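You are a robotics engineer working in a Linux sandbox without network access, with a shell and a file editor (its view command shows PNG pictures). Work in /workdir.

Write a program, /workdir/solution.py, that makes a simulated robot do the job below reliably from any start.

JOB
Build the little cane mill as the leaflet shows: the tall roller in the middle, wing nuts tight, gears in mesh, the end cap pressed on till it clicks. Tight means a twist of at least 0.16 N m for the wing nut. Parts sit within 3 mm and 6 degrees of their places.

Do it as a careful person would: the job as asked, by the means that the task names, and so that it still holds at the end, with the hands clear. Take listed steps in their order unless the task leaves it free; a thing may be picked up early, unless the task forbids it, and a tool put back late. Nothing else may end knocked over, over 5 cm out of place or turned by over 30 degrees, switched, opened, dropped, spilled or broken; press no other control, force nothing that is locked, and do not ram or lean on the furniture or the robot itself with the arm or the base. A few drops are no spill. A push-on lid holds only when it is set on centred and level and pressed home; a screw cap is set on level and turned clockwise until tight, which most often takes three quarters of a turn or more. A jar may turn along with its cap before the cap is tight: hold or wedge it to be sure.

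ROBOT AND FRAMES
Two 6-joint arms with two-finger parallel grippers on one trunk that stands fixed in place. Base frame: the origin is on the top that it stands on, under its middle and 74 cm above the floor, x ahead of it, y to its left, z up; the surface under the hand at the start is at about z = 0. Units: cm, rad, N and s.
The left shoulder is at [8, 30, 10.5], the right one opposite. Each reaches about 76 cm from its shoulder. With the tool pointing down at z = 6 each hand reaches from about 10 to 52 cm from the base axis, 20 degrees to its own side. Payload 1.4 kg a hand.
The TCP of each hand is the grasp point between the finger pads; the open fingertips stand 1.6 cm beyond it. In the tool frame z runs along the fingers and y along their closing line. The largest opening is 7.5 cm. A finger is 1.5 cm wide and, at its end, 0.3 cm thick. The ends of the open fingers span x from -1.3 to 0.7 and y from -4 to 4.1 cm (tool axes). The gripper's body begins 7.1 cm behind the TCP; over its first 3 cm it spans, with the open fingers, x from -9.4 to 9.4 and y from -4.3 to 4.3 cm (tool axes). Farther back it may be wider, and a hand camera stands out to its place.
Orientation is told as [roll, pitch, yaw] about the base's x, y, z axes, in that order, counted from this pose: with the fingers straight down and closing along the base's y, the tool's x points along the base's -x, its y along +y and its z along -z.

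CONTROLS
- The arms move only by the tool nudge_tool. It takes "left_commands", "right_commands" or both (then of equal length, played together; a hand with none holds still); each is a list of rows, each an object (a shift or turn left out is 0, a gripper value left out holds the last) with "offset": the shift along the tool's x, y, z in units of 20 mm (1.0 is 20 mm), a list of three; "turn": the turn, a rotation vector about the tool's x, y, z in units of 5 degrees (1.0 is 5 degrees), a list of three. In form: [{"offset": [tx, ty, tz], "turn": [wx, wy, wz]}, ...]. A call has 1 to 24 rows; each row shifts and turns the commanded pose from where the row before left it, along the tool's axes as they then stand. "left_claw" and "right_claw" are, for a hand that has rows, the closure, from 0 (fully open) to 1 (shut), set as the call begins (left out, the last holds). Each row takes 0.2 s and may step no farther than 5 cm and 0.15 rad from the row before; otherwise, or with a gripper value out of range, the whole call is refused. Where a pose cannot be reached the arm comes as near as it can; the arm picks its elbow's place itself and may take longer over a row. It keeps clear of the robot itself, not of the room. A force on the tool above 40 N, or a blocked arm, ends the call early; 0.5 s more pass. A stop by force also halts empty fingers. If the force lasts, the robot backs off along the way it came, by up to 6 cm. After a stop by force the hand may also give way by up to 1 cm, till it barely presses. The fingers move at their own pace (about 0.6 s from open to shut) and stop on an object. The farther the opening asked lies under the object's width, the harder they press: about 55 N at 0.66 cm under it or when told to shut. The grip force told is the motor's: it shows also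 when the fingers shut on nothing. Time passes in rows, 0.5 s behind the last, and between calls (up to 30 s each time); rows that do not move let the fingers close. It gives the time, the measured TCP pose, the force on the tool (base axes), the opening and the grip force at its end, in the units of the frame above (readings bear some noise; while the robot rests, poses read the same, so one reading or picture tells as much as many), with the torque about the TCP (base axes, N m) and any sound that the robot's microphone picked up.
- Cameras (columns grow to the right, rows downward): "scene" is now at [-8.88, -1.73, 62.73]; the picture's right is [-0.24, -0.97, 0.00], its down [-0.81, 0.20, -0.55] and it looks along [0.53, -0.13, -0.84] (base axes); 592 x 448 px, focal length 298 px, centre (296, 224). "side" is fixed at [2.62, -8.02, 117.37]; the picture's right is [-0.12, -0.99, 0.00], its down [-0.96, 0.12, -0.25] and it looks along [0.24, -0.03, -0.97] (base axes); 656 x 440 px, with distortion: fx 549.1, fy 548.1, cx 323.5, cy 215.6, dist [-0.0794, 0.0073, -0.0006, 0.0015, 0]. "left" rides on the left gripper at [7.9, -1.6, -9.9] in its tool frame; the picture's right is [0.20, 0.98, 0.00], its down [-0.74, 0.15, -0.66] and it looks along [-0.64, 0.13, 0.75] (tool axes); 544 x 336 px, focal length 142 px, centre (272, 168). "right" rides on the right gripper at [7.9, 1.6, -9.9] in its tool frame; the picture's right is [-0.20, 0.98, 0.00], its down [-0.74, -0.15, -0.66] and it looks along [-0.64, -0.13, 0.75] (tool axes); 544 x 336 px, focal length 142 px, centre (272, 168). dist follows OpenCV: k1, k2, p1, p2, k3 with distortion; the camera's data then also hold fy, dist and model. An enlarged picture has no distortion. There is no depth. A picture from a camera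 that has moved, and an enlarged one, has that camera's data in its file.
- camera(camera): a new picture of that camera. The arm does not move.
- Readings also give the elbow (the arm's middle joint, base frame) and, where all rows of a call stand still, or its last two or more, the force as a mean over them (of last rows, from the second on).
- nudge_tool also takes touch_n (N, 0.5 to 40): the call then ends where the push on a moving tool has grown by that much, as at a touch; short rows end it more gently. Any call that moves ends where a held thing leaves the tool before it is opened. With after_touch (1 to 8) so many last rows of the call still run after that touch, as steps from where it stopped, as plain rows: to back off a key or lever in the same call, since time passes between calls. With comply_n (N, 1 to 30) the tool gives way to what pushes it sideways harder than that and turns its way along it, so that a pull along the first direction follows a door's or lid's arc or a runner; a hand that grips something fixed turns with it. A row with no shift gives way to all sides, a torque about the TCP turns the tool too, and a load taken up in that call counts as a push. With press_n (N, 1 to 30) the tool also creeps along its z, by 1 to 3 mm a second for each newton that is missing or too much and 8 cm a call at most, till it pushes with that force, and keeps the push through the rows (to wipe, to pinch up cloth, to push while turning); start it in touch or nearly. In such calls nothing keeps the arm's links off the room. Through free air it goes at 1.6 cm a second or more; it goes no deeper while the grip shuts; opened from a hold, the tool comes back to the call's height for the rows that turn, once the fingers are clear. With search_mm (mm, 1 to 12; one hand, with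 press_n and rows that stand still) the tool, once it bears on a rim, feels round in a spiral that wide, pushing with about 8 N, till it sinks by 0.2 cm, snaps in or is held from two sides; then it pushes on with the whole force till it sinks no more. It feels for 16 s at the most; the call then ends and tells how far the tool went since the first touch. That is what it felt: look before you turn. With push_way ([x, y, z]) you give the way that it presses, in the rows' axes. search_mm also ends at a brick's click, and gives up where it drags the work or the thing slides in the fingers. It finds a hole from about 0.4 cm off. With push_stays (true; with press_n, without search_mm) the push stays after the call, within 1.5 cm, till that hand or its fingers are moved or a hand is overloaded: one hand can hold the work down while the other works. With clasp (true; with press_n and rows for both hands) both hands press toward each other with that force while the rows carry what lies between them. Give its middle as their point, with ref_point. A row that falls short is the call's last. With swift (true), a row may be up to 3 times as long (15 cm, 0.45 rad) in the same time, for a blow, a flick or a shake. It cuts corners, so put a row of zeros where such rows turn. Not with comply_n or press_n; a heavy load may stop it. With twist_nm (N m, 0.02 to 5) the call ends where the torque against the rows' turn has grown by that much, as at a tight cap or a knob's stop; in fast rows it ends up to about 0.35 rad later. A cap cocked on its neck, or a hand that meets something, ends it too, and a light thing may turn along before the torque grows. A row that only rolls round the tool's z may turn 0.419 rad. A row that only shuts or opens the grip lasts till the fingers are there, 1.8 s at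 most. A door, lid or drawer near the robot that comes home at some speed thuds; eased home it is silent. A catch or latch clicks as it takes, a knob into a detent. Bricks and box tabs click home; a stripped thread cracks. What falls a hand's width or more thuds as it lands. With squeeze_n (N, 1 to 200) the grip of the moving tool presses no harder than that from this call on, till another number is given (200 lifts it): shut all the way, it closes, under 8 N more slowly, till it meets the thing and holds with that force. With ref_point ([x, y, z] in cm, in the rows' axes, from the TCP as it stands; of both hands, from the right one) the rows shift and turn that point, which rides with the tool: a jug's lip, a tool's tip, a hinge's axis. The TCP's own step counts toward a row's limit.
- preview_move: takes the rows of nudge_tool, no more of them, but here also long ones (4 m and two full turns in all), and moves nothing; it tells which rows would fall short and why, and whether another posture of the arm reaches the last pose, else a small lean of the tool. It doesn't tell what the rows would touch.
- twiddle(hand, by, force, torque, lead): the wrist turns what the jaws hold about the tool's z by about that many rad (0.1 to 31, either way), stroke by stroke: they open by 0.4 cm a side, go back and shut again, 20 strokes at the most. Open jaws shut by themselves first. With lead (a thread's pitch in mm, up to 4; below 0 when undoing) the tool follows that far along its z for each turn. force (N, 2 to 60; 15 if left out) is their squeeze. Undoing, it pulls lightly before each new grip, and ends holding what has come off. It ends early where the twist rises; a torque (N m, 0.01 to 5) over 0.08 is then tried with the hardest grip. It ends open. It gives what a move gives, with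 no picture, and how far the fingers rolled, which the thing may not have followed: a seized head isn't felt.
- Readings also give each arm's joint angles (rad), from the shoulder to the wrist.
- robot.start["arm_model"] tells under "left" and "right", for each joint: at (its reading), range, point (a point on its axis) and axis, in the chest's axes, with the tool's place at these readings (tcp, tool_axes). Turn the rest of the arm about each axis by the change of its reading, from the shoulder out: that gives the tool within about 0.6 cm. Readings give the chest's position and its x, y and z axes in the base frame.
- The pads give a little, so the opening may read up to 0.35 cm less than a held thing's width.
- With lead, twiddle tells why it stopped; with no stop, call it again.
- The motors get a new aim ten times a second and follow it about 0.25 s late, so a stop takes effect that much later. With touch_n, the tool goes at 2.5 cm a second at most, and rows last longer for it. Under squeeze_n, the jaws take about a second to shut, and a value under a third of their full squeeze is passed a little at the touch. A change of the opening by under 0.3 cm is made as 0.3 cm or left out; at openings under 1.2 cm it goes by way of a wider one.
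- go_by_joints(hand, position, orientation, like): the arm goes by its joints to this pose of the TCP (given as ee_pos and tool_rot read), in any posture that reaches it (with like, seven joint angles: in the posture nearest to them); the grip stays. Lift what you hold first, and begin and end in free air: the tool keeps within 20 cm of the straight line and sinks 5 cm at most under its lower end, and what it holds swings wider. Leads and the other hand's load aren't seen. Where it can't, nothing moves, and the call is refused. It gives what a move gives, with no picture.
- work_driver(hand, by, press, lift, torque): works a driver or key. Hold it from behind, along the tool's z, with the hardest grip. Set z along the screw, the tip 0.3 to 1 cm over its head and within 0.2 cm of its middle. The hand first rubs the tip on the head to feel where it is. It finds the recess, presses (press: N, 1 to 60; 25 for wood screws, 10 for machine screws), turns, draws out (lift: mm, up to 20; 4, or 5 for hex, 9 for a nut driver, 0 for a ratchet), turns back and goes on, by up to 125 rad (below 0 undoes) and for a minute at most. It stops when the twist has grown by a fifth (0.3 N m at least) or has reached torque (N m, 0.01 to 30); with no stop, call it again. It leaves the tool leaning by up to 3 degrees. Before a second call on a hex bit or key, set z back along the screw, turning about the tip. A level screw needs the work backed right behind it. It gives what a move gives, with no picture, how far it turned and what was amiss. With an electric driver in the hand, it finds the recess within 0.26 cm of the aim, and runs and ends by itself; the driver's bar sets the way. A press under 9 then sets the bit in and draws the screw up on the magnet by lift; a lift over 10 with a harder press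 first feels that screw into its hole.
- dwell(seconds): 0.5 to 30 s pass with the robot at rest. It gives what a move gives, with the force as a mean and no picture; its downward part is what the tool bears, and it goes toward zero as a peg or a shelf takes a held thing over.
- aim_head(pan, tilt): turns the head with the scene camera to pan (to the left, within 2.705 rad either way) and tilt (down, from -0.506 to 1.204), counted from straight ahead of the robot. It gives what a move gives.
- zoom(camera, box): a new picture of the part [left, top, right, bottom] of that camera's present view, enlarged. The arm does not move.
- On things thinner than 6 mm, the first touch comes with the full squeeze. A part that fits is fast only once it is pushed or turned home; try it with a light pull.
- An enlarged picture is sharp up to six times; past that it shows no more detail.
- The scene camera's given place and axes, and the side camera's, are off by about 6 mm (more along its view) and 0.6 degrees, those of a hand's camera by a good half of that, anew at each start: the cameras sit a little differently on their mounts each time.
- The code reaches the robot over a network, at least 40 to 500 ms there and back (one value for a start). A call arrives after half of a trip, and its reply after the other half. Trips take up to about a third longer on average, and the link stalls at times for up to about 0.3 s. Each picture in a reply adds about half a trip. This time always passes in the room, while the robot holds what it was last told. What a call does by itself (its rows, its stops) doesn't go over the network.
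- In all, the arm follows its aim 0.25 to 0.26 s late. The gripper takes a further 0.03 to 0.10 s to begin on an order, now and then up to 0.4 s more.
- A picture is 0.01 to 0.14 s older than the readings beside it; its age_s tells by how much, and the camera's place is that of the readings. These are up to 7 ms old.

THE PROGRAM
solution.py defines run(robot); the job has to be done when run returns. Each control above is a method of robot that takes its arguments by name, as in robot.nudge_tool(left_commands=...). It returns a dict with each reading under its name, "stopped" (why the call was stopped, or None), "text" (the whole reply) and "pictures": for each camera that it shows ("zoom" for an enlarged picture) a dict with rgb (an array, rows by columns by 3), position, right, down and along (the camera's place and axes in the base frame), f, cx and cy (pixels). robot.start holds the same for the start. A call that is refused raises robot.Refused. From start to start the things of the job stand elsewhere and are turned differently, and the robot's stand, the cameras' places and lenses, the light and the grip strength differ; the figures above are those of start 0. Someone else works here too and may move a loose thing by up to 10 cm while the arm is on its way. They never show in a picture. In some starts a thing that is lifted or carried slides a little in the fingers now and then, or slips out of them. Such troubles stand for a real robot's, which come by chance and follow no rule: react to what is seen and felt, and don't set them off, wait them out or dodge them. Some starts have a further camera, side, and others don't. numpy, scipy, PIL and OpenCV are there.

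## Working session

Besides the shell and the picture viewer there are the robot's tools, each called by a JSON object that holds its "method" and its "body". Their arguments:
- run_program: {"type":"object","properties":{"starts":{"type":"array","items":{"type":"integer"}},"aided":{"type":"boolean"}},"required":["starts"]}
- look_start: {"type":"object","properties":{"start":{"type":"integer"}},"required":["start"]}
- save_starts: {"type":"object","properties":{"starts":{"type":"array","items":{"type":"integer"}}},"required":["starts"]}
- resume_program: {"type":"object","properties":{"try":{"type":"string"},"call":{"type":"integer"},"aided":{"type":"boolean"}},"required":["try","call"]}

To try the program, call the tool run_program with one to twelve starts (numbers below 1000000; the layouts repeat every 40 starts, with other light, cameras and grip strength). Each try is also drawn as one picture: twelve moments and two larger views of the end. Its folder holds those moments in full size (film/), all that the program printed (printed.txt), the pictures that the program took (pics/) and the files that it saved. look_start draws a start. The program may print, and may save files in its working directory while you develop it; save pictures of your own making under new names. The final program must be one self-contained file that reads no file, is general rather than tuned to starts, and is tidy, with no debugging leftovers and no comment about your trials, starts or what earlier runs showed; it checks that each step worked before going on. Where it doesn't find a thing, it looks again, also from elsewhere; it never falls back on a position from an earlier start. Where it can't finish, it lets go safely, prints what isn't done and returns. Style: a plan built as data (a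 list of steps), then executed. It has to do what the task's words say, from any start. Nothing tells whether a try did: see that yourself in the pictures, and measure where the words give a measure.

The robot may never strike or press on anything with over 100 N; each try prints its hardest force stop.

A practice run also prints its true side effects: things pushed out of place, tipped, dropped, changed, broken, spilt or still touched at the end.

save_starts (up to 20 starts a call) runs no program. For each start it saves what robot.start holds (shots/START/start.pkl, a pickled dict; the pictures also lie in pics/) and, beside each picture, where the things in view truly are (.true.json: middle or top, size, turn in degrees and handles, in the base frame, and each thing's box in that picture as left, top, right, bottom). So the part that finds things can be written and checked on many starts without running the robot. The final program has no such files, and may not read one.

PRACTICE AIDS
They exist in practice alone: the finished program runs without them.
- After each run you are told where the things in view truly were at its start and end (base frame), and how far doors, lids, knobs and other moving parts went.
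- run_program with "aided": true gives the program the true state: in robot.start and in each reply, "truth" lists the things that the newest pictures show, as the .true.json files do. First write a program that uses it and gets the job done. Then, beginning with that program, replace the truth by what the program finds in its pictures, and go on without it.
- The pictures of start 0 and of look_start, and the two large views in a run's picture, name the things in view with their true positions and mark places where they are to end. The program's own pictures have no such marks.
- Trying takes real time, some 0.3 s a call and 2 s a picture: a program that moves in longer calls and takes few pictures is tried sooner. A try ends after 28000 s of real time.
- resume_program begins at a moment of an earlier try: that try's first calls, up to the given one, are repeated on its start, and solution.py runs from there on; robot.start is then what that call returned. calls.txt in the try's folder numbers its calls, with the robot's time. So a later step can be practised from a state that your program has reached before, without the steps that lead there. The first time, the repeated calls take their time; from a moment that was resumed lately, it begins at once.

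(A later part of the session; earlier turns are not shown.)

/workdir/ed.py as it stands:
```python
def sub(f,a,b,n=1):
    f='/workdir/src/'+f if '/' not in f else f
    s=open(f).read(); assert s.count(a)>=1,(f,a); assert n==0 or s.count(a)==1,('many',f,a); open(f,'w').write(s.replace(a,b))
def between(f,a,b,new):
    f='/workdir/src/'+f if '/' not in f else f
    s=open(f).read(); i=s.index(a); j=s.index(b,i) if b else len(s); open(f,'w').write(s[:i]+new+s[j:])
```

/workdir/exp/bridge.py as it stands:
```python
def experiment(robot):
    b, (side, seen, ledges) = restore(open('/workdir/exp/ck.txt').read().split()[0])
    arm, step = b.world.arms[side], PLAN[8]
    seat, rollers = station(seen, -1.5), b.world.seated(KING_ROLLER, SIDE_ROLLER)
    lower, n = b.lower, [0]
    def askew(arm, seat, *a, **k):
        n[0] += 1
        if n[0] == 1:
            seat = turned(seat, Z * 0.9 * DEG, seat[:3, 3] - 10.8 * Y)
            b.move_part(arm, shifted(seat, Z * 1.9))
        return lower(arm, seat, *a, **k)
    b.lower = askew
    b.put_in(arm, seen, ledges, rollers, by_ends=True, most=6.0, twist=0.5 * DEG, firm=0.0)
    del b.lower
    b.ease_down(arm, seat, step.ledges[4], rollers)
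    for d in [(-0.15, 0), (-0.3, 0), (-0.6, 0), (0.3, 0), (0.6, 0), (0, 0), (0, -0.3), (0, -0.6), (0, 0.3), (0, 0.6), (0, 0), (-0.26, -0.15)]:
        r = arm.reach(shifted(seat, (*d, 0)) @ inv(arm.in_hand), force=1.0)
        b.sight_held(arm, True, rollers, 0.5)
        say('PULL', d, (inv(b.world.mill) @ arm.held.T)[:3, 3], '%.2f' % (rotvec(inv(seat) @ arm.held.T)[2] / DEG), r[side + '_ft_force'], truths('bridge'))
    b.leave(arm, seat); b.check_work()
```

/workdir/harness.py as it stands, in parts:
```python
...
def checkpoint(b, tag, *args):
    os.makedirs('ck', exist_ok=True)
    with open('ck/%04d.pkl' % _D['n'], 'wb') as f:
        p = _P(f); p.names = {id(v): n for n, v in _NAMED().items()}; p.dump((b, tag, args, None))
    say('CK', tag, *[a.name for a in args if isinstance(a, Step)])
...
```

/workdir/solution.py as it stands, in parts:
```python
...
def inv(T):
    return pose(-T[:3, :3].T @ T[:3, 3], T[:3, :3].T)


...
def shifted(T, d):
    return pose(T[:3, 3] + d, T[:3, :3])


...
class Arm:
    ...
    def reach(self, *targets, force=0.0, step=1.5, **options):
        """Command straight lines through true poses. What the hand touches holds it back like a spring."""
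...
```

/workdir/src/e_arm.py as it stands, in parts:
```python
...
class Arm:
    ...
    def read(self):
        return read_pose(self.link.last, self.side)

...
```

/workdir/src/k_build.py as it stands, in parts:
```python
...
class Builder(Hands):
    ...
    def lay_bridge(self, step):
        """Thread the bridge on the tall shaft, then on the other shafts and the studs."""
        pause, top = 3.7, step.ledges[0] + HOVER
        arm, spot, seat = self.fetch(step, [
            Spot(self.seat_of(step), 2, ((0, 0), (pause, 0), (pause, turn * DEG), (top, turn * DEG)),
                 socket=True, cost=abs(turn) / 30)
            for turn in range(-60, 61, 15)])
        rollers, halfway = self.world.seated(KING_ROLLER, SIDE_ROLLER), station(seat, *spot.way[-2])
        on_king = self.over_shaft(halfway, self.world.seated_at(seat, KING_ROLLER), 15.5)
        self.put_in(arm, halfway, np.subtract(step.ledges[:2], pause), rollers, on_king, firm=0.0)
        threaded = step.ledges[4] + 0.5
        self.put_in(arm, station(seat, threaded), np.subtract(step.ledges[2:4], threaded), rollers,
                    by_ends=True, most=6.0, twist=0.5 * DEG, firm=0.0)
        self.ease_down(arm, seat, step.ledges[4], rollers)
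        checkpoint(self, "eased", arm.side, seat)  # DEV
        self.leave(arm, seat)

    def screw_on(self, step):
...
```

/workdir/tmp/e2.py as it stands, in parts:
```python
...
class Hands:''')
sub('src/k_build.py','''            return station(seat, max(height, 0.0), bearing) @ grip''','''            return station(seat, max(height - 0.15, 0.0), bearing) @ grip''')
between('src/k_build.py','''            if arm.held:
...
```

```bash
cd /workdir && cat src/j_hands.py
```

```text
# ---------------------------------------------------------------- picking up and putting down

CLEAR, FAINT = 0.33, 0.24
LOOKOUTS = np.array([(x, y, 0.0) for x in (-14, 14) for y in (-36, -14, 14, 36)])


def slips(arm):
    """How the held part may lie after it has pivoted between the pads or, if it is long, slid along them."""
    pivots = [turned(arm.in_hand, Y * angle * DEG, 0.5 * Z) for angle in (18, -18, 36, -36, 54, -54)]
    shape, down = arm.held.kind.shape, unit(arm.tool[2, :3] * (-1, 0, -1))
    along = arm.in_hand[:3, shape.half.argmax()]
    ways = [down] + [way for way in (along, -along) if -0.5 < way @ down < 0.95]
    slides = [far * way for far in (1.5, 2.5, 3.5, 4.5) for way in ways if far < shape.half.max()]
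    return [shifted(arm.in_hand, slide) for slide in slides] + pivots


def well_held(arm):
    """Whether the pads still lie on one of the held part's holds."""
    points = [hold.point for hold in arm.held.kind.holds if abs(hold.width - arm.held_width) < 0.6]
    return np.linalg.norm(apply(arm.in_hand, points) - (-0.2, 0, 0.75), axis=1).min() < 1.4


class Hands:
    """What the arms can do with any part."""

    def __init__(self, robot):
        self.link, self.world = Link(robot), World()
        self.world.arms = {side: Arm(self.link, side) for side in ("left", "right")}
        self.eyes = Eyes(self.link, self.world)

    # ---- getting about

    def clear_the_view(self):
        """Raise both hands from where they start and swing them aside."""
        for arm in self.world.arms.values():
            T = arm.tool
            outward = unit((T[:3, 3] - ARM_BASE[arm.side]) * (1, 1, 0))
            arm.glide(shifted(turned(T, cross(outward, Z) * 25 * DEG, T[:3, 3]), Z * 10), step=3.0)
            arm.follow([arm.q, np.array(PARKED[arm.side][0])])

    def park(self, arm, which=0):
        goal = np.array(PARKED[arm.side][which])
        if abs(arm.q - goal).max() > 0.1:
            arm.follow(self.world.find_path(arm, goal))
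            arm.bias = np.eye(4)

    def reopen(self, arm, opening):
        """Set the empty fingers; where they might touch something meanwhile, first go toward the parking place."""
        def room(q):
            openings = np.linspace(arm.opening, opening, 4)
            return np.min([self.world.arm_clearance(arm, q, between) for between in openings], 0)

        if abs(opening - arm.opening) < 0.15:
            return
        if room(arm.q[None])[0] < 0.6:
            path = self.world.find_path(arm, np.array(PARKED[arm.side][0]))
            for i, leg in enumerate(np.linspace(path[:-1], path[1:], 40, axis=1)):
                clear = leg[room(leg) > 1.2]
                if len(clear):
                    arm.follow(path[:i + 1] + [clear[0]])
                    break
        arm.set_opening(opening)

    def travel(self, arm, T, opening=None):
        for other in self.world.arms.values():
            if other is not arm and not other.held:
                self.park(other)
        if opening:
            self.reopen(arm, opening)
        if gap(arm.tool, T)[0] > 8:
            arm.bias = np.eye(4)
        q, room = arm.joints(T)
        if room < 0:
            raise Trouble(f"the {arm.side} arm doesn't reach there")
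        arm.follow(self.world.find_path(arm, q), 0.7 if arm.held else 1.0)
        arm.settle(T, 0.25, 1)

    # ---- looking

    def scenery(self, point, without=()):
        """The shapes by which a hand near this point tells where it is."""
        if abs(point[1]) > HOLDERS[0][1] - 2:
            return [self.world.board]
        parts = [(p.detail or p.kind.shape, p.T) for p in self.world.seated() if p not in without]
        return [(FOOT_SHAPE, self.world.mill)] + parts

    def viewpoints(self, arm, point):
        """Postures in which the hand's camera has a point before it, and the room round the arm in each."""
        low, high = [-2.2, -0.6, 0.6, -0.3, -0.8, -1.7], [2.2, 1.3, 2.4, 1.4, 0.8, 1.7]
        q = np.random.default_rng(2).uniform(low, high, (45000, 6))
        tools = arm.tool_at(q)
        seen = np.linalg.inv(tools @ arm.mount)[:, :3] @ np.r_[point, 1]
        far = np.linalg.norm(seen, axis=1)
        good = (far > 20) & (far < 36) & (abs(seen[:, 0]) < 0.7 * seen[:, 2]) & (tools[:, 2, 2] < -0.45)
        q = q[good & (seen[:, 1] < -0.05 * seen[:, 2]) & (seen[:, 1] > -0.75 * seen[:, 2])][:600]
        return q, self.world.arm_clearance(arm, q, OPEN, reach=9.0) if len(q) else np.zeros(0)

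    def look_down_on(self, point):
        """Take a hand to where its camera has a steep, clear view of a point. Returns that arm, or None."""
        options = []
        for arm in self.world.arms.values():
            q, gaps = self.viewpoints(arm, point)
            q = q[(gaps > 4) & (arm.tool_at(q)[:, 2, 3] > 17)]
            for posture, eye in zip(q, arm.camera_at(q)[:, :3, 3]):
                options.append((unit(eye - point)[2] - 0.01 * np.linalg.norm(eye - point), arm, posture))
        if not options:
            return None
        _, arm, posture = max(options, key=lambda option: option[0])
        self.travel(arm, arm.tool_at(posture))
        return arm

    def look_past_arms(self, parkings):
        for which in parkings:
            if self.world.missing():
                for arm in self.world.arms.values():
                    self.park(arm, which)
                self.eyes.survey(self.eyes.tiles(), self.eyes.shoot_fixed)

    def look_closely(self, kinds):
        """Look for the missing parts of these kinds with the hands' cameras: where they may be, then all round."""
        eyes, world = self.eyes, self.world
        for lead in world.open_leads(kinds)[:5]:
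            arm = self.look_down_on(lead.middle) if world.missing([lead.kind]) else None
            if arm:
                group = next(group for group in SEARCHES if lead.kind in group)
                eyes.name_part(group, eyes.close_ups(arm), lead.middle)
        for point in [part.middle * (1, 1, 0) for part in world.lost[-1:]] + list(LOOKOUTS):
            arm = self.look_down_on(point) if world.missing(kinds) else None
            if arm:
                eyes.survey([eyes.shoot(arm.side, point, 38.0)], eyes.close_ups(arm))
        for lead in world.open_leads(kinds):
            if world.missing([lead.kind]):
                world.parts.append(lead)
        world.leads = []

    def locate_camera(self, arm, view, q, spread):
        wrist, covers = arm.chain(q)[0][4], self.world.solids(fixtures=False)
        camera = Unknown(arm.camera_at(q), spread, 3.3 * spread, about=wrist)
        marks = (FOOT_SHAPE, self.world.mill), (BOARD_SHAPE, np.eye(4))
        fit = Fit([Sighting(view, shape, [T], [camera], covers) for shape, T in marks], [camera])
        fit.hunt((1.0, 0.5, 0.2, 0.05, 0.0, 0.0), round(3 + 6 * spread))
        say("cal", arm.side, np.round(fit.support, 2), fit.counts, camera.T[:3, 3] - camera.guess[:3, 3], "%.2f" % (gap(camera.T, camera.guess)[1] / DEG))  # DEV
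        show("cal", fit)  # DEV
        return Sight(view, q, camera.T, wrist, fit.doubt(camera), fit.score * (fit.counts[0] > 150))

    def reconcile(self, arm, sights):
        """Fit each view anew, starting from what the others tell. Returns the sights that agree."""
        for i, sight in enumerate(sights):
            arm.learn([other for other in sights if other is not sight and other.score > CLEAR])
            sights[i] = max(sight, self.locate_camera(arm, sight.view, sight.q, 0.5), key=lambda one: one.score)
        clear = [sight for sight in sights if sight.score > CLEAR]
        say("misfits", arm.learn(clear))  # DEV
        return [sight for sight, misfit in zip(clear, arm.learn(clear)) if misfit < 2.5]

    def sight_fingers(self, arm):
        """Put the camera's place on the hand right by where the open fingers show."""
        view, mount = self.eyes.shoot(arm.side, apply(arm.tool, -0.6 * Z), 9.5), Unknown(arm.mount, 0.33, 0.3)
        view.covers = []
        fingers = Sighting(view, open_fingers_shape(), [np.eye(4)], [mount])
        fit = Fit([fingers], [mount]).hunt((1.0, 0.4, 0.1, 0.0, 0.0), 12)
        say("fingers", arm.side, "%.2f" % fit.score, mount.x)  # DEV
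        if fit.score > 0.5:
            arm.first_mount, arm.mount_doubt, arm.errors[12:18] = mount.T, 0.13, 0.0

    def calibrate(self, arm):
        """Look at the mill from several postures, to learn where the hand truly is."""
        q, gaps = self.viewpoints(arm, 3.0 * Z)
        sights, good = [], []
        while len(good) < 6 and len(sights) < 12:
            spread = [1.3, 0.9, 0.7, 0.6, 0.5, 0.5][len(good)]
            choice = q[gaps >= min(3.0 + 4.0 * spread, np.sort(gaps)[-12])]
            novelty = [np.linalg.norm((choice - sight.q) * [2, 1.5, 1.5, 1.5, 1.5, 0.7], axis=1) for sight in sights]
            merit = np.min(novelty, 0) if sights else -np.linalg.norm(choice - np.median(choice, 0), axis=1)
            self.travel(arm, arm.tool_at(choice[merit.argmax()]))
            if arm.mount_doubt == 1.0:
                self.sight_fingers(arm)
            sights.append(self.locate_camera(arm, self.eyes.shoot(arm.side, 3.0 * Z, 30.0), arm.q, spread))
            good = [sight for sight in sights if sight.score > CLEAR]
            if len(good) >= 6:
                good = self.reconcile(arm, sights)
            if good:
                arm.learn(good)
        say("errors", arm.errors / ERROR_SIZES)  # DEV
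        if len(good) < 4:
            raise Trouble(f"the {arm.side} hand's camera doesn't make out the mill")

    def sight_loose(self, arm, part):
        """Look at a part from over it, and put right its pose and the hand's. Returns whether it lies as thought."""
        kind, world = part.kind, self.world
        covers, size = world.covers([part]), 2 * min(kind.shape.radius, 6.5) + 3
        near = self.eyes.shoot(arm.side, part.middle, size)
        far = self.eyes.shoot_fixed(part.middle, 2 * kind.shape.radius + 4)
        place = Unknown(part.T, 0.15, min(3.0, 10 / kind.shape.radius), about=part.middle)
        tool, cameras = Unknown(arm.tool, 0.3, 0.4), [Unknown(view.C, 0.05, 0.001) for view in far]
        close = Sighting(near, kind.shape, [place], [tool, arm.mount], covers)
        distant = [Sighting(view, kind.shape, [place], [camera], covers) for view, camera in zip(far, cameras)]
        Fit(distant, [place]).run((1.0, 0.2, 0.0))
        Fit([close], [tool]).hunt((1.3, 0.6, 0.2, 0.0), 4, 0.5)
        fit = Fit([close] + distant, [place, tool] + cameras).run((0.3, 0.1, 0.0, 0.0))
        say("sight", kind.name, np.round(fit.support, 2), fit.counts, "part", place.T[:3, 3] - part.T[:3, 3], "tool", tool.T[:3, 3] - arm.tool[:3, 3])  # DEV
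        show("sight", fit)  # DEV
        if fit.score > CLEAR and gap(tool.T, arm.tool)[0] < 1.0:
            part.T = place.T
            arm.seen_at(tool.T)
            return True
        self.find_again(arm, part)
        return False

    def find_again(self, arm, part):
        self.world.lose(part)
        if not self.eyes.name_part([part.kind], self.eyes.close_ups(arm), part.middle, 6.0):
            raise Trouble(f"the {part.kind.name} is no longer where it was")
        self.world.parts[-1].misses = part.misses

    def fit_scene(self, arm, views, part, place, at_mill, loose=(), doubt=1.0, least=CLEAR):
        """Fit a part's place (in the hand if it is held), at the mill also the hand's pose and those of the parts
        that sit loosely there. Returns how well the hand's camera sees the part, and how well it or else the fixed
        cameras see where the hand is."""
        tool, covers = Unknown(arm.tool, 0.25 * doubt, 0.4 * doubt), self.world.covers([part])
        links, solid = ([tool, place], arm.tool @ place.T) if part is arm.held else ([place], place.T)
        fixed = {view: Unknown(view.C, 0.1 if at_mill else 0.04, 0.001) for view in views if view.camera != arm.side}
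        eyes = {view: [fixed[view]] if view in fixed else [tool, arm.mount] for view in views}
        wobbly = [Unknown(p.seat, 0.03, [0.7, 0.7, 2.0]) for p in loose]
        scenery = [(shape, T, T) for shape, T in self.scenery(solid[:3, 3], [part, *loose])]
        scenery += [(p.detail or p.kind.shape, p.T, unknown) for p, unknown in zip(loose, wobbly)]
        around = [Sighting(view, shape, [link], eyes[view],
                           [cover for cover in covers if cover[1] is not T] + [(part.kind.solid, solid)], 300)
                  for view in views for shape, T, link in scenery if at_mill]
        around = [s for s in around if len(s.trace()[1]) > 15]
        itself = [Sighting(view, part.kind.shape, links, eyes[view], covers) for view in views]
        for group, unknown in ((around, tool), (itself, place)):
            if any(s.view not in fixed for s in group):
                Fit([s for s in group if s.view not in fixed], [unknown]).hunt((1.0, 0.4, 0.1, 0.0), 4, 0.4)
        blind = at_mill and sum(len(s.trace()[1]) for s in around if s.view not in fixed) < 120
        fit = Fit(itself + around, [tool, place, *fixed.values(), *wobbly])
        fit.best_of([fit.x, np.r_[np.zeros(6), fit.x[6:]]][:1 + at_mill], (0.5, 0.15, 0.0, 0.0)[1 - blind:], 0.48)
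        seen, afar = ([fit.score_of([s for s in group if (s.view in fixed) == far]) for group in (itself, around)]
                      for far in (False, True))
        if seen[0] > CLEAR:
            seen[0] = max(seen[0], fit.score_of(itself))
        if blind:
            seen[1] = min(afar)
        elif sum(count for s, count in zip(itself, fit.counts) if s.view in fixed) > 150:
            seen[1] = max(seen[1], min(seen[0], *afar) - 0.1)
        say("held" if part is arm.held else "seen", part.kind.name, np.round(seen, 2), np.round(fit.support[:len(itself)], 2), fit.counts[:len(itself)], "place", (place.T @ pose(part.kind.middle) - place.guess @ pose(part.kind.middle))[:3, 3], rotvec(inv(place.guess) @ place.T) / DEG, "tool", tool.T[:3, 3] - arm.tool[:3, 3], "%.1f" % (gap(tool.T, arm.tool)[1] / DEG))  # DEV
        show("held", fit)  # DEV
        if seen[1] > least:
            arm.seen_at(tool.T)
            for p, unknown in zip(loose, wobbly):
                p.T = unknown.T
        return seen

    def sight_held(self, arm, at_mill=False, loose=(), doubt=1.0):
        """Look at the held part, to put right how it lies in the hand."""
        self.check_grip(arm)
        part, kind = arm.held, arm.held.kind
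        T, size = arm.tool @ arm.in_hand, min(kind.shape.radius, 6.0)
        end, middle = T[:3, 3], apply(T, kind.middle)
        spans = [(end, 6.0), ((end + middle) / 2, 12 + 2 * size)] if at_mill else [(middle, 2 * size + 3)]
        views = [self.eyes.shoot(arm.side, *span) for span in spans]
        views += self.eyes.shoot_fixed(middle, 2 * kind.shape.radius + 8)
        tries = [(arm.in_hand, wider, CLEAR) for wider in (doubt, 2.0, 4.0)]
        tries += [(slip, 2.5, CLEAR + 0.05) for slip in slips(arm)]
        for guess, wider, least in tries + [(arm.in_hand, doubt, FAINT)]:
            grip = Unknown(guess, 0.15 * wider, 3.0 * wider, about=0.5 * Z)
            seen = self.fit_scene(arm, views, part, grip, at_mill, loose, min(wider, 2.5), least)
            if min(seen[:1 + at_mill]) > least:
                arm.in_hand = grip.T
                part.T = arm.tool @ arm.in_hand
                return
        raise Trouble(f"the {kind.name} in the hand can't be made out")

    def sight_seated(self, arm, part, turn=2.0):
        """Look at a part in the mill. Returns its pose as seen, or None."""
        size = part.kind.shape.radius
        views = [self.eyes.shoot(arm.side, part.middle, 2 * min(size, 6.0) + 8)]
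        views += self.eyes.shoot_fixed(part.middle, 2 * size + 8)
        for wider, angle in [(1.0, 0.0)] + [(3.0, angle) for angle in part.kind.other_turns()]:
            turns = [1.5 * wider, 1.5 * wider, turn * wider]
            place = Unknown(part.T @ spin(angle), 0.12 * wider, turns, about=part.middle)
            if self.fit_scene(arm, views, part, place, True, doubt=min(wider, 2.0))[0] > CLEAR + 0.05 * (angle != 0):
                return place.T
        return None

    # ---- taking and letting go

    def widest(self, arm, T, width, part):
        """How far the fingers can open round a part, with the tool at T."""
        q = arm.joints(np.array([T, T @ pose(-Z * APPROACH / 2)]))[0]
        openings = [min(OPEN, round(width + play, 1)) for play in (1.8, 1.4, 1.0, LEAST_PLAY)]
        gaps = [self.world.arm_clearance(arm, q, opening, [part], reach=0.5).min() for opening in openings]
        return next(opening for opening, room in zip(openings, gaps) if room > min(0.3, gaps[-1] - 0.03))

    def pick_up(self, route):
        """Grip and lift a part. Returns False where the grip has to be chosen anew."""
        arm, part = route.arm, route.part
        part.T, part.misses = route.start, part.misses + ((arm.side, route.start @ route.grip),)
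        opening = self.widest(arm, part.T @ route.grip, route.width, part)
        self.travel(arm, part.T @ route.grip @ pose(-Z * APPROACH), opening)
        if not self.sight_loose(arm, part):
            return False
        T = part.T @ route.grip
        if self.world.arm_clearance(arm, arm.joints(T[None])[0], opening, [part])[0] < -0.12:
            return False
        arm.glide(T @ pose(-Z * 2.5))
        arm.settle(T @ pose(-Z * 2.5), 0.1, 2)
        reply = arm.glide(T, step=0.6, touch_n=12)
        arm.settle(T, 0.08, 2)
        if part.kind is NUT and abs(part.tilt - 90 * DEG) < 15 * DEG:
            over_ground = self.world.clearance(T[None], hand_balls(arm.side, opening), [])[0]
            arm.reach(shifted(T, -Z * (over_ground + 0.15)), step=0.3)
        say("at grip", reply["stopped"], (inv(T) @ arm.tool)[:3, 3], "open %.2f/%.2f" % (arm.opening, opening), reply[arm.side + "_ft_force"])  # DEV
        reply = arm.set_opening(0.0)
        say("gripped %.2f of %.2f" % (arm.opening, route.width), reply[arm.side + "_gripper_force"], reply[arm.side + "_ft_force"])  # DEV
        on_corners = part.kind is GEAR and HUB_FLATS + 0.17 < arm.opening < 3.0
        if on_corners or not -0.45 < arm.opening - route.width < 0.25:
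            arm.set_opening(opening)
            arm.glide(T @ pose(-Z * APPROACH))
            if on_corners:
                part.T = part.T @ spin(30 * DEG)
                return False
            self.find_again(arm, part)
            raise Trouble(f"the grip on the {part.kind.name} missed")
        arm.held, arm.in_hand, arm.held_width, part.home = part, inv(route.grip), arm.opening, part.T
        T, arm.sent = arm.tool, arm.read()
        reply = arm.reach(T, shifted(T, Z * 1.0), shifted(T, Z * 3.2), step=0.7)
        say("lifted", reply[arm.side + "_ft_force"], "%.2f" % arm.opening, arm.tool[:3, 3] - T[:3, 3], (arm.q - arm.joints(shifted(T, Z * 3.2))[0]) / DEG)  # DEV
        arm.settle(shifted(T, Z * 3.2), 0.3, 2)
        self.sight_held(arm)
        if not well_held(arm):
            self.set_down(arm, Spot(part.home, 1), part.home)
            return False
        part.misses = ()
        return True

    def shove(self, parts):
        """Slide one of these parts with the fingertips to where it is easier to grip."""
        options = [option for part in parts if part.kind.shape.radius < 4.5 for option in shoves(self.world, part)]
        if not options:
            raise Trouble(f"no {parts[0].kind.name} is within reach")
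        _, arm, part, start, move = max(options, key=lambda option: option[0])
        say("shove", arm.side, part.middle, move, "lean %.0f" % (angle_between(start[:3, 2], -Z) / DEG), ["%.1f" % o[0] for o in options])  # DEV
        before = part.middle
        self.travel(arm, shifted(start, 3 * Z), SHOVE_OPENING)
        if self.sight_loose(arm, part):
            start = shifted(start, (part.middle - before) * (1, 1, 0))
            arm.glide(start, step=0.6, touch_n=12)
            arm.settle(start, 0.1, 2)
            arm.glide(shifted(start, move), step=0.4, touch_n=15)
            way, T = unit(move), arm.tool
            part.T = shifted(part.T, way * max((T - start)[:3, 3] @ way - 0.8, 0))
            arm.glide(shifted(T, -0.7 * way), shifted(T, 3 * Z - 0.7 * way), step=0.6)
            self.find_again(arm, part)

    def check_grip(self, arm):
        if arm.opening < arm.held_width - 0.25:
            part, arm.held = arm.held, None
            part.T = arm.tool @ arm.in_hand
            self.world.lose(part)
            raise Trouble(f"the {part.kind.name} slipped out of the fingers")

    def carry(self, route):
        """Bring the held part over the next spot of its route. Returns that spot and the part's pose there."""
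        arm = route.arm
        for _ in range(3):
            grip = arm.in_hand
            spot, T = route.next_spot(inv(grip))
            self.travel(arm, station(T, *spot.way[-1]) @ inv(grip))
            self.sight_held(arm)
            if alike(grip, arm.in_hand):
                return spot, T
        raise Trouble(f"the {route.part.kind.name} keeps shifting in the fingers")

    def let_go(self, arm):
        part, T = arm.held, arm.tool
        part.T, arm.held = T @ arm.in_hand, None
        arm.reach(T, step=0.6)
        arm.set_opening(self.widest(arm, T, arm.held_width + 0.15, part))
        say("opened", (inv(T) @ arm.tool)[:3, 3], rotvec(inv(T) @ arm.tool) / DEG)  # DEV
        arm.glide(T @ pose(-Z * APPROACH), step=1.0)

    def move_part(self, arm, T):
        A = arm.tool @ arm.in_hand
        shares = np.linspace(0, 1, 2 + int(gap(A, T)[1] / 0.1))[1:]
        arm.glide(*[blend(A, T, s) @ inv(arm.in_hand) for s in shares], step=0.6)
        arm.settle(T @ inv(arm.in_hand), 0.08, 2)
        arm.held.T = arm.tool @ arm.in_hand

    def line_up(self, arm, seat, entry, aside=0.0, loose=(), aim=None):
        """Bring the held part straight over a seat, till its end is about to enter. Returns the seat as it was seen."""
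        kind = arm.held.kind
        for look in range(6):
            self.sight_held(arm, True, loose, 1.0 if look == 0 else 0.5)
            T, seat = arm.held.T, aim() if aim else seat
            if kind.turns == 24:
                seat = seat @ spin(rotvec(inv(seat) @ T)[2])
            off, allowed = inv(shifted(seat, aside)) @ T, 0.11 + 0.02 * look
            say("  off", off[:3, 3] - Z * entry, rotvec(off) / DEG)  # DEV
            tilt, turn = angle_between(off[:3, 2], Z), abs(rotvec(off)[2])
            true = (tilt < min(1.5 * DEG, allowed / kind.shape.half[:2].max())
                    and turn < (allowed / 12 if kind is BRIDGE else 3 * DEG))
            if math.hypot(*off[:2, 3]) < allowed and true and off[2, 3] < entry + 0.55:
                break
            if math.hypot(*off[:2, 3]) > 2.5 or tilt > 14 * DEG:
                raise Trouble(f"the {kind.name} has shifted in the fingers")
            self.move_part(arm, shifted(seat, aside + Z * (entry + 0.3)))
        return seat

    def height_over(self, arm, seat):
        arm.held.T = arm.tool @ arm.in_hand
        return arm.held.T[2, 3] - seat[2, 3]

    def lower(self, arm, seat, ledges=(), most=12.0, twist=0.0, firm=3.0):
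        """Let the held part down till it bears on something with the most force allowed, or lightly on its seat.
        Returns how far short of the seat it stays."""
        height, force, arm.sent = self.height_over(arm, seat), 0.0, arm.aim(arm.q)
        for _ in range(40):
            to_ledges = [max(height - ledge + 0.35, 0.5) for ledge in ledges if height > ledge - 0.2]
            stride = 0.15 if force else min([1.2] + to_ledges)
            goal = shifted(seat, Z * max(height - stride, -0.1))
            wiggle = force and twist and height > 0.3
            turns = np.array([1, -1, 0]) * twist * min(4 * force / most, 3) if wiggle else (0,)
            reply = arm.reach(*[goal @ spin(turn) @ inv(arm.in_hand) for turn in turns], force=force, step=0.4)
            asked, before, height = height - goal[2, 3] + seat[2, 3], height, self.height_over(arm, seat)
            say("   down %.0f" % force, arm.held.T[:3, 3] - seat[:3, 3], rotvec(arm.held.T @ inv(seat)) / DEG, reply[arm.side + "_ft_force"], extra(reply))  # DEV
            self.check_grip(arm)
            if height < -0.2 or height < 0.25 and force >= firm or force >= most and before - height < 0.1:
                break
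            if height < 0.15 or before - height < max(0.55 * asked, 0.1):
                force += 3.0
            elif before - height > 0.3:
                force = 0.0
        return height

    def lies_level(self, arm, seat, loose):
        """Look whether the held part has come down to a seat with both its ends."""
        self.sight_held(arm, True, loose, 0.5)
        say("  level", (inv(seat) @ arm.held.T)[:3, 3], "%.1f" % (arm.held.tilt / DEG))  # DEV
        return self.height_over(arm, seat) < 0.3 and arm.held.tilt < 1.7 * DEG

    def put_in(self, arm, seat, ledges, loose=(), aim=None, by_ends=False, **how):
        """Line the held part up and lower it into its seat; where it catches, lift it and try a little aside.
        A part that goes in by its ends may catch at one of them unfelt, so it is looked at."""
        for attempt in range(6):
            aside = 0.17 * (attempt > 1) * rot(Z * attempt * 2.4) @ X
            seen = self.line_up(arm, seat, ledges[0], aside, loose, aim)
            checkpoint(self, "lined", arm.side, seen, ledges)  # DEV
            felt = self.lower(arm, shifted(seen, aside), ledges, **how) < 0.3
            if felt and (not by_ends or self.lies_level(arm, seen, loose)):
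                return seen
            arm.reach(shifted(arm.tool, Z * (ledges[0] + 0.8 - self.height_over(arm, seat))), step=0.5)
        raise Trouble(f"the {arm.held.kind.name} doesn't go in")

    def ease_down(self, arm, seat, shoulder, loose):
        """Work the held part down over a shoulder in small circles, till it is seen to lie on its seat."""
        for attempt in range(6):
            heights = shoulder + np.linspace(0.35, -0.45, 16)
            asides = [0.3 * rot(Z * (2.1 * i + attempt)) @ X for i in range(len(heights))]
            way = [shifted(seat, Z * height + aside) @ inv(arm.in_hand) for height, aside in zip(heights, asides)]
            arm.reach(*way, step=0.6)
            self.lower(arm, seat, most=3.0)
            if self.lies_level(arm, seat, loose):
                return
            self.move_part(arm, shifted(seat, Z * (shoulder + 0.5)))
        raise Trouble(f"the {arm.held.kind.name} doesn't go down")

    def set_down(self, arm, spot, T):
        """Let the held part go at a spot on its way."""
        part = arm.held
        if spot.socket:
            self.put_in(arm, T, (2.0,))
        else:
            self.lower(arm, T, most=3.0)
        self.let_go(arm)
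        part.T = (spot.rest or spot).T
        if spot.rest not in (None, spot) and part.kind.turns < 24:
            self.find_again(arm, part)

    def rise(self, arm):
        """Draw the hand and what it holds straight up, out of whatever it is in."""
        for _ in range(8):
            goal = shifted(arm.tool, Z * 1.6)
            q, room = arm.joints(goal)
            if room < 0 or arm.room(q[None], arm.opening)[0] < 0:
                return
            if self.world.arm_clearance(arm, arm.q[None], arm.opening, load=self.world.load_of(arm))[0] > 0.4:
                return
            arm.glide(goal, step=0.6)
```

```bash
cd /workdir && cat harness.py && cat src/i_steps.py && cat build.py
```

```text
# ======== dev harness
import os, pickle, sys, time, traceback, io
np.set_printoptions(precision=2, suppress=True, linewidth=200)
_D = dict(n=0, t0=time.time(), img=0, robot=None)
def say(*a):
    with open('log.txt', 'a') as f: print('%4d %4.0f' % (_D['n'], time.time() - _D['t0']), *a, file=f)
def show(tag, fit):
    os.makedirs('dbg', exist_ok=True); views = []
    for s in fit.sightings:
        if s.view not in views: views.append(s.view)
    ims = []
    for v in views:
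        im = v.rgb[..., ::-1].copy()
        for s in fit.sightings:
            if s.view is v:
                for p in s.trace()[1]: cv2.circle(im, tuple((p * 16).astype(int)), 9, (0, 255, 0), -1, cv2.LINE_AA, 4)
        ims.append(cv2.copyMakeBorder(im, 0, 448 - im.shape[0], 0, 0, 0))
    cv2.imwrite('dbg/%04d_%s.jpg' % (_D['n'], tag), np.hstack(ims), [1, 90])
_NAMED = lambda: {**{'K' + k.name: k for k in KINDS}, **{'S' + s.name: s for s in PLAN}, **{n: v for n, v in globals().items() if n.endswith('_SHAPE') or isinstance(v, type) and v.__module__ == Shape.__module__}}
class _P(pickle.Pickler):
    def persistent_id(s, o):
        if isinstance(o, _Robot): return 'robot'
        return s.names.get(id(o))
class _U(pickle.Unpickler):
    def persistent_load(s, n): return _D['robot'] if n == 'robot' else _NAMED()[n]
def checkpoint(b, tag, *args):
    os.makedirs('ck', exist_ok=True)
    with open('ck/%04d.pkl' % _D['n'], 'wb') as f:
        p = _P(f); p.names = {id(v): n for n, v in _NAMED().items()}; p.dump((b, tag, args, None))
    say('CK', tag, *[a.name for a in args if isinstance(a, Step)])
def restore(path):
    b, tag, args, parts = _U(open(path, 'rb')).load()
    b.link.clicks = getattr(b.link, 'clicks', 0); b.link.last = _D['robot'].start; _D['n'] = int(os.path.basename(path)[:4])
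    for a in b.world.arms.values(): _old_arm(a)
    return b, args
def extra(r): return ' / '.join(l for l in r['text'].splitlines() if not l.startswith(('time_s', 'left_', 'right_', 'chest', 'head', 'left joints', 'right joints')))[:500]
def truths(*names):
    if not _D['robot'].start.get('truth'): return ''
    r = _D['robot'].camera(camera='scene')
    return [(t['centre'], t['yaw'], t['tilt']) for t in r.get('truth', []) if any(n in t['name'] for n in names)]
def snap(b, tag, camera, point, height):
    os.makedirs('dbg', exist_ok=True); cv2.imwrite('dbg/%04d_%s.jpg' % (_D['n'], tag), b.eyes.shoot(camera, np.array(point, float), height).rgb[..., ::-1])
class _Robot:
    def __init__(s, r): s.r, s.start, s.Refused = r, r.start, r.Refused
    def __getattr__(s, name):
        f = getattr(s.r, name)
        def call(**k):
            r = f(**k); _D['n'] += 1; _D['last'] = r
            if r.get('truth'): _D['truth'] = r['truth']
            if name not in ('zoom', 'camera'):
                with open('moves.txt', 'a') as o: print(_D['n'], name, {a: (len(v) if 'commands' in a else v) for a, v in k.items()}, '|', extra(r), file=o)
            return r
        return call
_run = run
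def run(robot):
    _D['robot'] = robot = _Robot(robot); _D['t0'] = time.time()
    try: experiment(robot)
    except Exception: say(traceback.format_exc())
    say('END')
def experiment(robot): _run(robot)
def go_on(b): b.work(); b.withdraw()
def _old_arm(a):
    if hasattr(a, 'drawn_mount'):
        a.first_mount, a.mount_doubt = a.drawn_mount @ pose(a.errors[12:15], rot(a.errors[15:18])), 1.0; a.errors[12:18] = 0; del a.drawn_mount


# ---------------------------------------------------------------- the plan


@dataclass(eq=False)
class Step:
    """What to do with a part: its seat on the foot, the heights over the seat at which it may catch
    on its way down, its heading there (degrees) and the most force (N) that it is pushed with."""
    name: str
    skill: str
    kind: Kind
    seat: tuple
    ledges: tuple = ()
    heading: float = 0.0
    push: float = 12.0


PLAN = [
    Step("put in the middle bush", "slip_on", BUSH, (0, 0, 1.1), (1.4,)),
    Step("put in the right bush", "slip_on", BUSH, (0, -5, 1.1), (1.4,)),
    Step("put in the left bush", "slip_on", BUSH, (0, 5, 1.1), (1.4,)),
    Step("put in the tall roller", "slip_on", KING_ROLLER, (0, 0, 1.4), (2.0,)),
    Step("put in the right roller", "slip_on", SIDE_ROLLER, (0, -5, 1.4), (2.0,)),
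    Step("put in the left roller", "slip_on", SIDE_ROLLER, (0, 5, 1.4), (2.0,)),
    Step("put on the right spacer", "slip_on", SPACER, (0, -10.8, 2.55), (10.35,)),
    Step("put on the left spacer", "slip_on", SPACER, (0, 10.8, 2.55), (10.35,)),
    Step("put on the bridge", "lay_bridge", BRIDGE, (0, 0, 10.05), (6.45, 5.55, 3.15, 2.85, 1.0)),
    Step("start the right wing nut", "screw_on", NUT, (0, -10.8, 11.9), (1.0,)),
    Step("tighten the right wing nut", "tighten", NUT, (0, -10.8, 11.1)),
    Step("start the left wing nut", "screw_on", NUT, (0, 10.8, 11.9), (1.0,)),
    Step("tighten the left wing nut", "tighten", NUT, (0, 10.8, 11.1)),
    Step("put on the middle gear", "key_on", GEAR, (0, 0, 11.1), (5.4, 4.5)),
    Step("mesh the right gear", "key_on", GEAR, (0, -5, 11.1), (2.1, 1.2), 15),
    Step("mesh the left gear", "key_on", GEAR, (0, 5, 11.1), (2.1, 1.2), 15),
    Step("put on the crank", "key_on", CRANK, (0, 0, 13.5), (3.0, 2.1), 30, 6.0),
    Step("press on the end cap", "press_on", CAP, (0, 0, 15.6), (0.9,), push=48.0),
]
HOVER = 1.0
THREAD_PITCH, TIGHT = 0.125, 0.34
import glob,sys,re
src=''.join(open(f).read() for f in sorted(glob.glob('/workdir/src/*.py')))
if sys.argv[1]=='final': src=''.join(l for l in src.splitlines(True) if not l.rstrip().endswith('# DEV'))
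else:
    src+=open('/workdir/harness.py').read()
    if len(sys.argv)>2: src+=open(sys.argv[2]).read()
open('/workdir/solution.py','w').write(src); compile(src,'s','exec'); print(len(src.splitlines()),'lines')
import symtable, builtins
top = symtable.symtable(src, 's', 'exec'); known = {s.get_name() for s in top.get_symbols() if s.is_assigned() or s.is_imported() or s.is_namespace()} | set(dir(builtins))
used = set()
def walk(t):
    for s in t.get_symbols():
        if s.is_referenced() and (s.is_global() or t is top):
            used.add(s.get_name())
            if s.get_name() not in known: print('UNDEFINED', s.get_name(), 'in', t.get_name())
    for c in t.get_children(): walk(c)
walk(top)
attrs = set(re.findall(r'def (\w+)', src)) | set(re.findall(r'self\.(\w+)[^=\n]*=', src)) | set(re.findall(r', self\.(\w+)', src)) | set(re.findall(r'^    (\w+): ', src, re.M))
for n in sorted(set(re.findall(r'\b(?:self|arm|world|eyes|part|step|route|kind|spot)\.(\w+)', src)) - attrs): print('ATTR?', n)
if sys.argv[1] == 'final':
    print('unused:', sorted(n for n in known - set(dir(builtins)) - used), [n for n in re.findall(r'    def (\w+)', src) if len(re.findall(r'\b' + n + r'\b', src)) < 2])
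```

```bash
cd /workdir && python3 - <<'E'
s=open('exp/bridge.py').read()
s="def checkpoint(*a): pass\n"+s
open('exp/bridge.py','w').write(s)
E
python3 build.py dev exp/bridge.py
```

```text
3090 lines
```

{"method": "resume_program", "body": {"try": "059_start312", "call": 538, "aided": true}}

```text
start 312: the program ran to its end; ended at 878 s after 101 calls; force stops 0; side effects: none; picture: runs/064_start312/film.png
truly, at the start (base frame, cm): bronze bush middle [50.2, 24.9, 2.4], turned -139.0 degrees; side roller middle [51.3, 41.4, 2.3], turned 0.0 degrees; iron gear middle [47.2, -39.2, 2.4], turned 161.0 degrees; bronze bush middle [22.7, 21.0, 2.4], turned 141.0 degrees; king roller middle [46.5, 8.0, 8.9], turned -90.0 degrees; iron gear middle [34.8, -55.4, 2.4], turned 128.0 degrees; bronze bush middle [34.0, 20.4, 2.4], turned 98.0 degrees; side roller middle [40.8, 29.3, 7.1], turned 43.0 degrees; iron gear middle [48.1, -58.1, 1.9], turned 144.0 degrees; spacer tube middle [27.0, 16.0, 5.0], turned -90.0 degrees; spacer tube middle [27.0, 8.0, 5.0], turned -90.0 degrees; bridge plate middle [47.5, -12.0, 2.5], turned -90.0 degrees; mill crank middle [40.2, -37.6, 4.7], turned 94.0 degrees; wing nut middle [21.4, -29.2, 2.3], turned 53.0 degrees; wing nut middle [23.6, -44.0, 2.3], turned 53.0 degrees; end cap middle [30.0, -44.9, 2.0], turned -36.0 degrees
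truly, at the end (base frame, cm): side roller middle [32.5, -7.0, 8.5], turned -52.0 degrees; iron gear middle [47.2, -39.2, 2.4], turned 161.0 degrees; king roller middle [32.6, -12.0, 10.2], turned 0.0 degrees; iron gear middle [34.8, -55.4, 2.4], turned 128.0 degrees; side roller middle [32.6, -17.0, 8.5], turned -2.0 degrees; iron gear middle [48.1, -58.1, 1.9], turned 144.0 degrees; spacer tube middle [32.5, -1.2, 7.6], turned -120.0 degrees; spacer tube middle [32.6, -22.8, 7.6], turned -134.0 degrees; bridge plate middle [32.5, -12.1, 11.8], turned -90.0 degrees; mill crank middle [40.2, -37.6, 4.7], turned 94.0 degrees; wing nut middle [21.4, -29.2, 2.3], turned 53.0 degrees; wing nut middle [23.6, -44.0, 2.3], turned 53.0 degrees; end cap middle [30.0, -44.9, 2.0], turned -36.0 degrees; mill foot middle [31.3, -12.0, 7.7], turned -90.0 degrees; mill board middle [36.5, -12.0, 1.7], turned -90.0 degrees; mill leaflet middle [64.0, -12.0, 13.3], turned -90.0 degrees
```

```bash
cd /workdir; cut -c1-250 runs/064_start312/log.txt | grep -v "^ *[0-9]* *[0-9]* held"
```

```text
 541    2   off [-0.03 -0.05  0.34] [0.07 0.13 0.01]
 543    9    down 0 [0.05 0.08 1.37] [ 0.16 -0.   -0.06] [2.7, 1.3, -0.7] 
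 544   15    down 0 [-0.02  0.12  1.03] [ 0.66 -0.01  0.09] [2.9, -1.1, 1.7] 
 545   22    down 0 [0.01 0.09 0.37] [ 0.78 -0.28  0.03] [2.0, -0.3, 9.0] 
 546   28    down 0 [0.01 0.09 0.37] [ 0.78 -0.28  0.03] [0.5, 0.2, 7.5] 
 547   35    down 3 [ 0.1  -0.08  0.18] [ 0.28 -0.27 -0.29] [0.8, 0.7, -0.1] 
 550   40   level [0.04 0.04 0.2 ] 3.7
 554   53   off [0.07 0.03 0.87] [-3.71  0.42  0.65]
 560   62   off [-0.05  0.04  0.19] [ 0.2   0.05 -0.27]
 561   65    down 0 [-0.03  0.02  1.26] [-0.19  0.07 -0.29] [0.9, 0.9, -0.3] 
 562   69    down 0 [-0.07  0.08  0.73] [-0.08  0.07 -0.28] [5.7, 1.0, -1.1] 
 563   76    down 0 [-0.1   0.06 -0.14] [-0.19 -0.04 -0.27] [5.4, 1.5, -1.1] 
 566   80   level [ 0.04 -0.06 -0.16] 0.3
 568  110    down 0 [ 0.1  -0.01 -0.03] [ 0.05 -0.14 -0.07] [1.7, 1.0, 2.4] 
 569  115    down 3 [ 0.11 -0.07 -0.05] [-0.   -0.14 -0.19] [-0.2, -0.5, 4.4] 
 572  120   level [-0.05 -0.06  0.01] 0.1
 577  138 PULL (-0.15, 0) [ 0.04  0.04 10.05] 0.12 [2.2, 1.7, 3.2] [([32.5, -12.0, 11.8], -90.0, 0)]
 582  152 PULL (-0.3, 0) [ 0.02  0.01 10.04] 0.15 [4.3, 1.5, 2.7] [([32.5, -12.0, 11.8], -90.0, 1)]
 587  166 PULL (-0.6, 0) [ 0.01  0.03 10.04] 0.15 [3.1, -0.3, 2.1] [([32.5, -12.0, 11.8], -90.0, 1)]
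 592  181 PULL (0.3, 0) [ 0.06  0.07 10.03] -0.07 [-4.1, -2.7, -1.3] [([32.5, -11.9, 11.8], -90.0, 0)]
 597  196 PULL (0.6, 0) [ 0.07  0.06 10.05] -0.18 [-2.3, 0.0, 0.5] [([32.6, -11.9, 11.8], -90.0, 1)]
 602  211 PULL (0, 0) [ 0.09  0.04 10.01] -0.05 [3.0, 2.3, 2.6] [([32.5, -12.0, 11.8], -90.0, 0)]
 607  226 PULL (0, -0.3) [ 0.07 -0.03 10.02] -0.09 [2.1, 2.5, 2.4] [([32.6, -12.0, 11.8], -90.0, 0)]
 612  243 PULL (0, -0.6) [ 0.06 -0.11 10.08] 0.10 [0.5, 4.2, 0.7] [([32.6, -12.1, 11.8], -90.0, 0)]
 617  258 PULL (0, 0.3) [ 0.06  0.08 10.03] -0.07 [-2.5, -3.3, 0.2] [([32.6, -11.9, 11.8], -90.0, 0)]
 622  275 PULL (0, 0.6) [ 0.05  0.08 10.03] -0.12 [0.8, -5.5, 5.5] [([32.5, -11.9, 11.8], -90.0, 0)]
 627  290 PULL (0, 0) [ 0.04  0.05 10.04] -0.02 [0.4, 0.9, 0.7] [([32.5, -11.9, 11.8], -90.0, 0)]
 632  306 PULL (-0.26, -0.15) [-0.02 -0.11 10.05] 0.24 [2.2, 2.3, 1.2] [([32.5, -12.1, 11.8], -90.0, 0)]
 634  315 opened [ 0.11 -0.1   0.1 ] [ 0.18 -0.28  0.14]
 637  317 seen bridge [0.68 0.51] [0.68 0.66] [278, 450] place [ 0.02 -0.1  -0.04] [-0.02  0.13 -0.06] tool [ 0.02 -0.01 -0.06] 0.2
 638  319 TRUE [([32.5, -12.1, 11.8], -90.0, 0)]
 639  319 mill 0.66 [275] [-0.03 -0.   -0.  ] -0.04
 639  319 END
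```

```bash
cd /workdir && grep -n "BRIDGE\|STUD" src/d_kit.py | head -20; sed -n '/def reach/,/def set_opening/p' src/e_arm.py
```

```text
9:SHAFTS, STUDS, HOLDERS = (-5.0, 0.0, 5.0), (-10.8, 10.8), ((14.0, 20.0), (14.0, 29.0), (14.0, 38.0))
10:STUD_TOP, HUB_FLATS, HEX_PLAY = 12.9, 2.1, 8 * DEG
29:    for y in STUDS:
31:        s.drum(0.39, 2.5, STUD_TOP - 0.05, (0, y), (False, False))
32:        s.circle(0.3, STUD_TOP, (0, y))
121:    for y in SHAFTS + STUDS:
243:BRIDGE = Kind("bridge", 1, "red", bridge_shape(), 2,
260:KINDS = [BRIDGE, CRANK, GEAR, BUSH, NUT, CAP, KING_ROLLER, SIDE_ROLLER, SPACER]
    def reach(self, *targets, force=0.0, step=1.5, **options):
        """Command straight lines through true poses. What the hand touches holds it back like a spring."""
        poses, A, pushed = [], self.tool, self.sent
        for B in targets:
            far, turn = np.maximum(gap(A, B), gap(pushed, self.aim(self.joints(B)[0], force)))
            shares = np.linspace(0, 1, max(1, math.ceil(max(far / step, turn / 0.11))) + 1)[1:]
            line = self.aim(self.joints(np.array([blend(A, B, s) for s in shares]))[0], force)
            lag = pushed @ inv(self.aim(self.joints(A)[0], force))
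            poses += [blend(lag @ T, T, s) for T, s in zip(line, shares)]
            A, pushed = B, poses[-1]
        return self.play(poses, **options)

    def glide(self, *targets, **options):
        """Go through true poses in free air, making up for what the hand is off by now."""
        self.sent = self.aim(self.q)
        return self.reach(*targets, **options)

    def settle(self, T, within=0.06, tries=3):
        """Correct the pose till the readings agree with T."""
        for _ in range(tries):
            far, turn = gap(self.tool, T)
            if far < within and turn < 5 * within * DEG + 0.2 * DEG:
                return
            self.glide(T)

    def sweep(self, poses, opening, **options):
        """Set the fingers, and once they are there go through true poses, one to a row."""
        self.sent = self.aim(self.q)
        return self.play([self.sent] * 3 + list(self.aim(self.joints(np.array(poses))[0])), opening, **options)

    def set_opening(self, opening, **options):
```

```bash
cd /workdir && python3 - <<'E'
from ed import sub
sub('src/k_build.py','''        """Thread the bridge on the tall shaft, then on the other shafts and the studs."""''','''        """Thread the bridge on the tall shaft, then on the other shafts and the studs. Within its play, draw it
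        away from the side to which the crank's weight will lean the tall shaft."""''')
sub('src/k_build.py','''        checkpoint(self, "eased", arm.side, seat)  # DEV
''','''        checkpoint(self, "eased", arm.side, seat)  # DEV
        arm.reach(shifted(seat, (-0.4, -0.08, 0.0)) @ inv(arm.in_hand), force=1.0)
''')
E
python3 build.py final; awk 'length>120' solution.py | wc -l; cp solution.py /tmp/final_065.py; rm -rf /tmp/src_065; cp -r src /tmp/src_065; grep -n "say(\|checkpoint\|show(" solution.py | head
```

```text
2968 lines
unused: ['finger_shape', 'run'] ['__post_init__']
0
```

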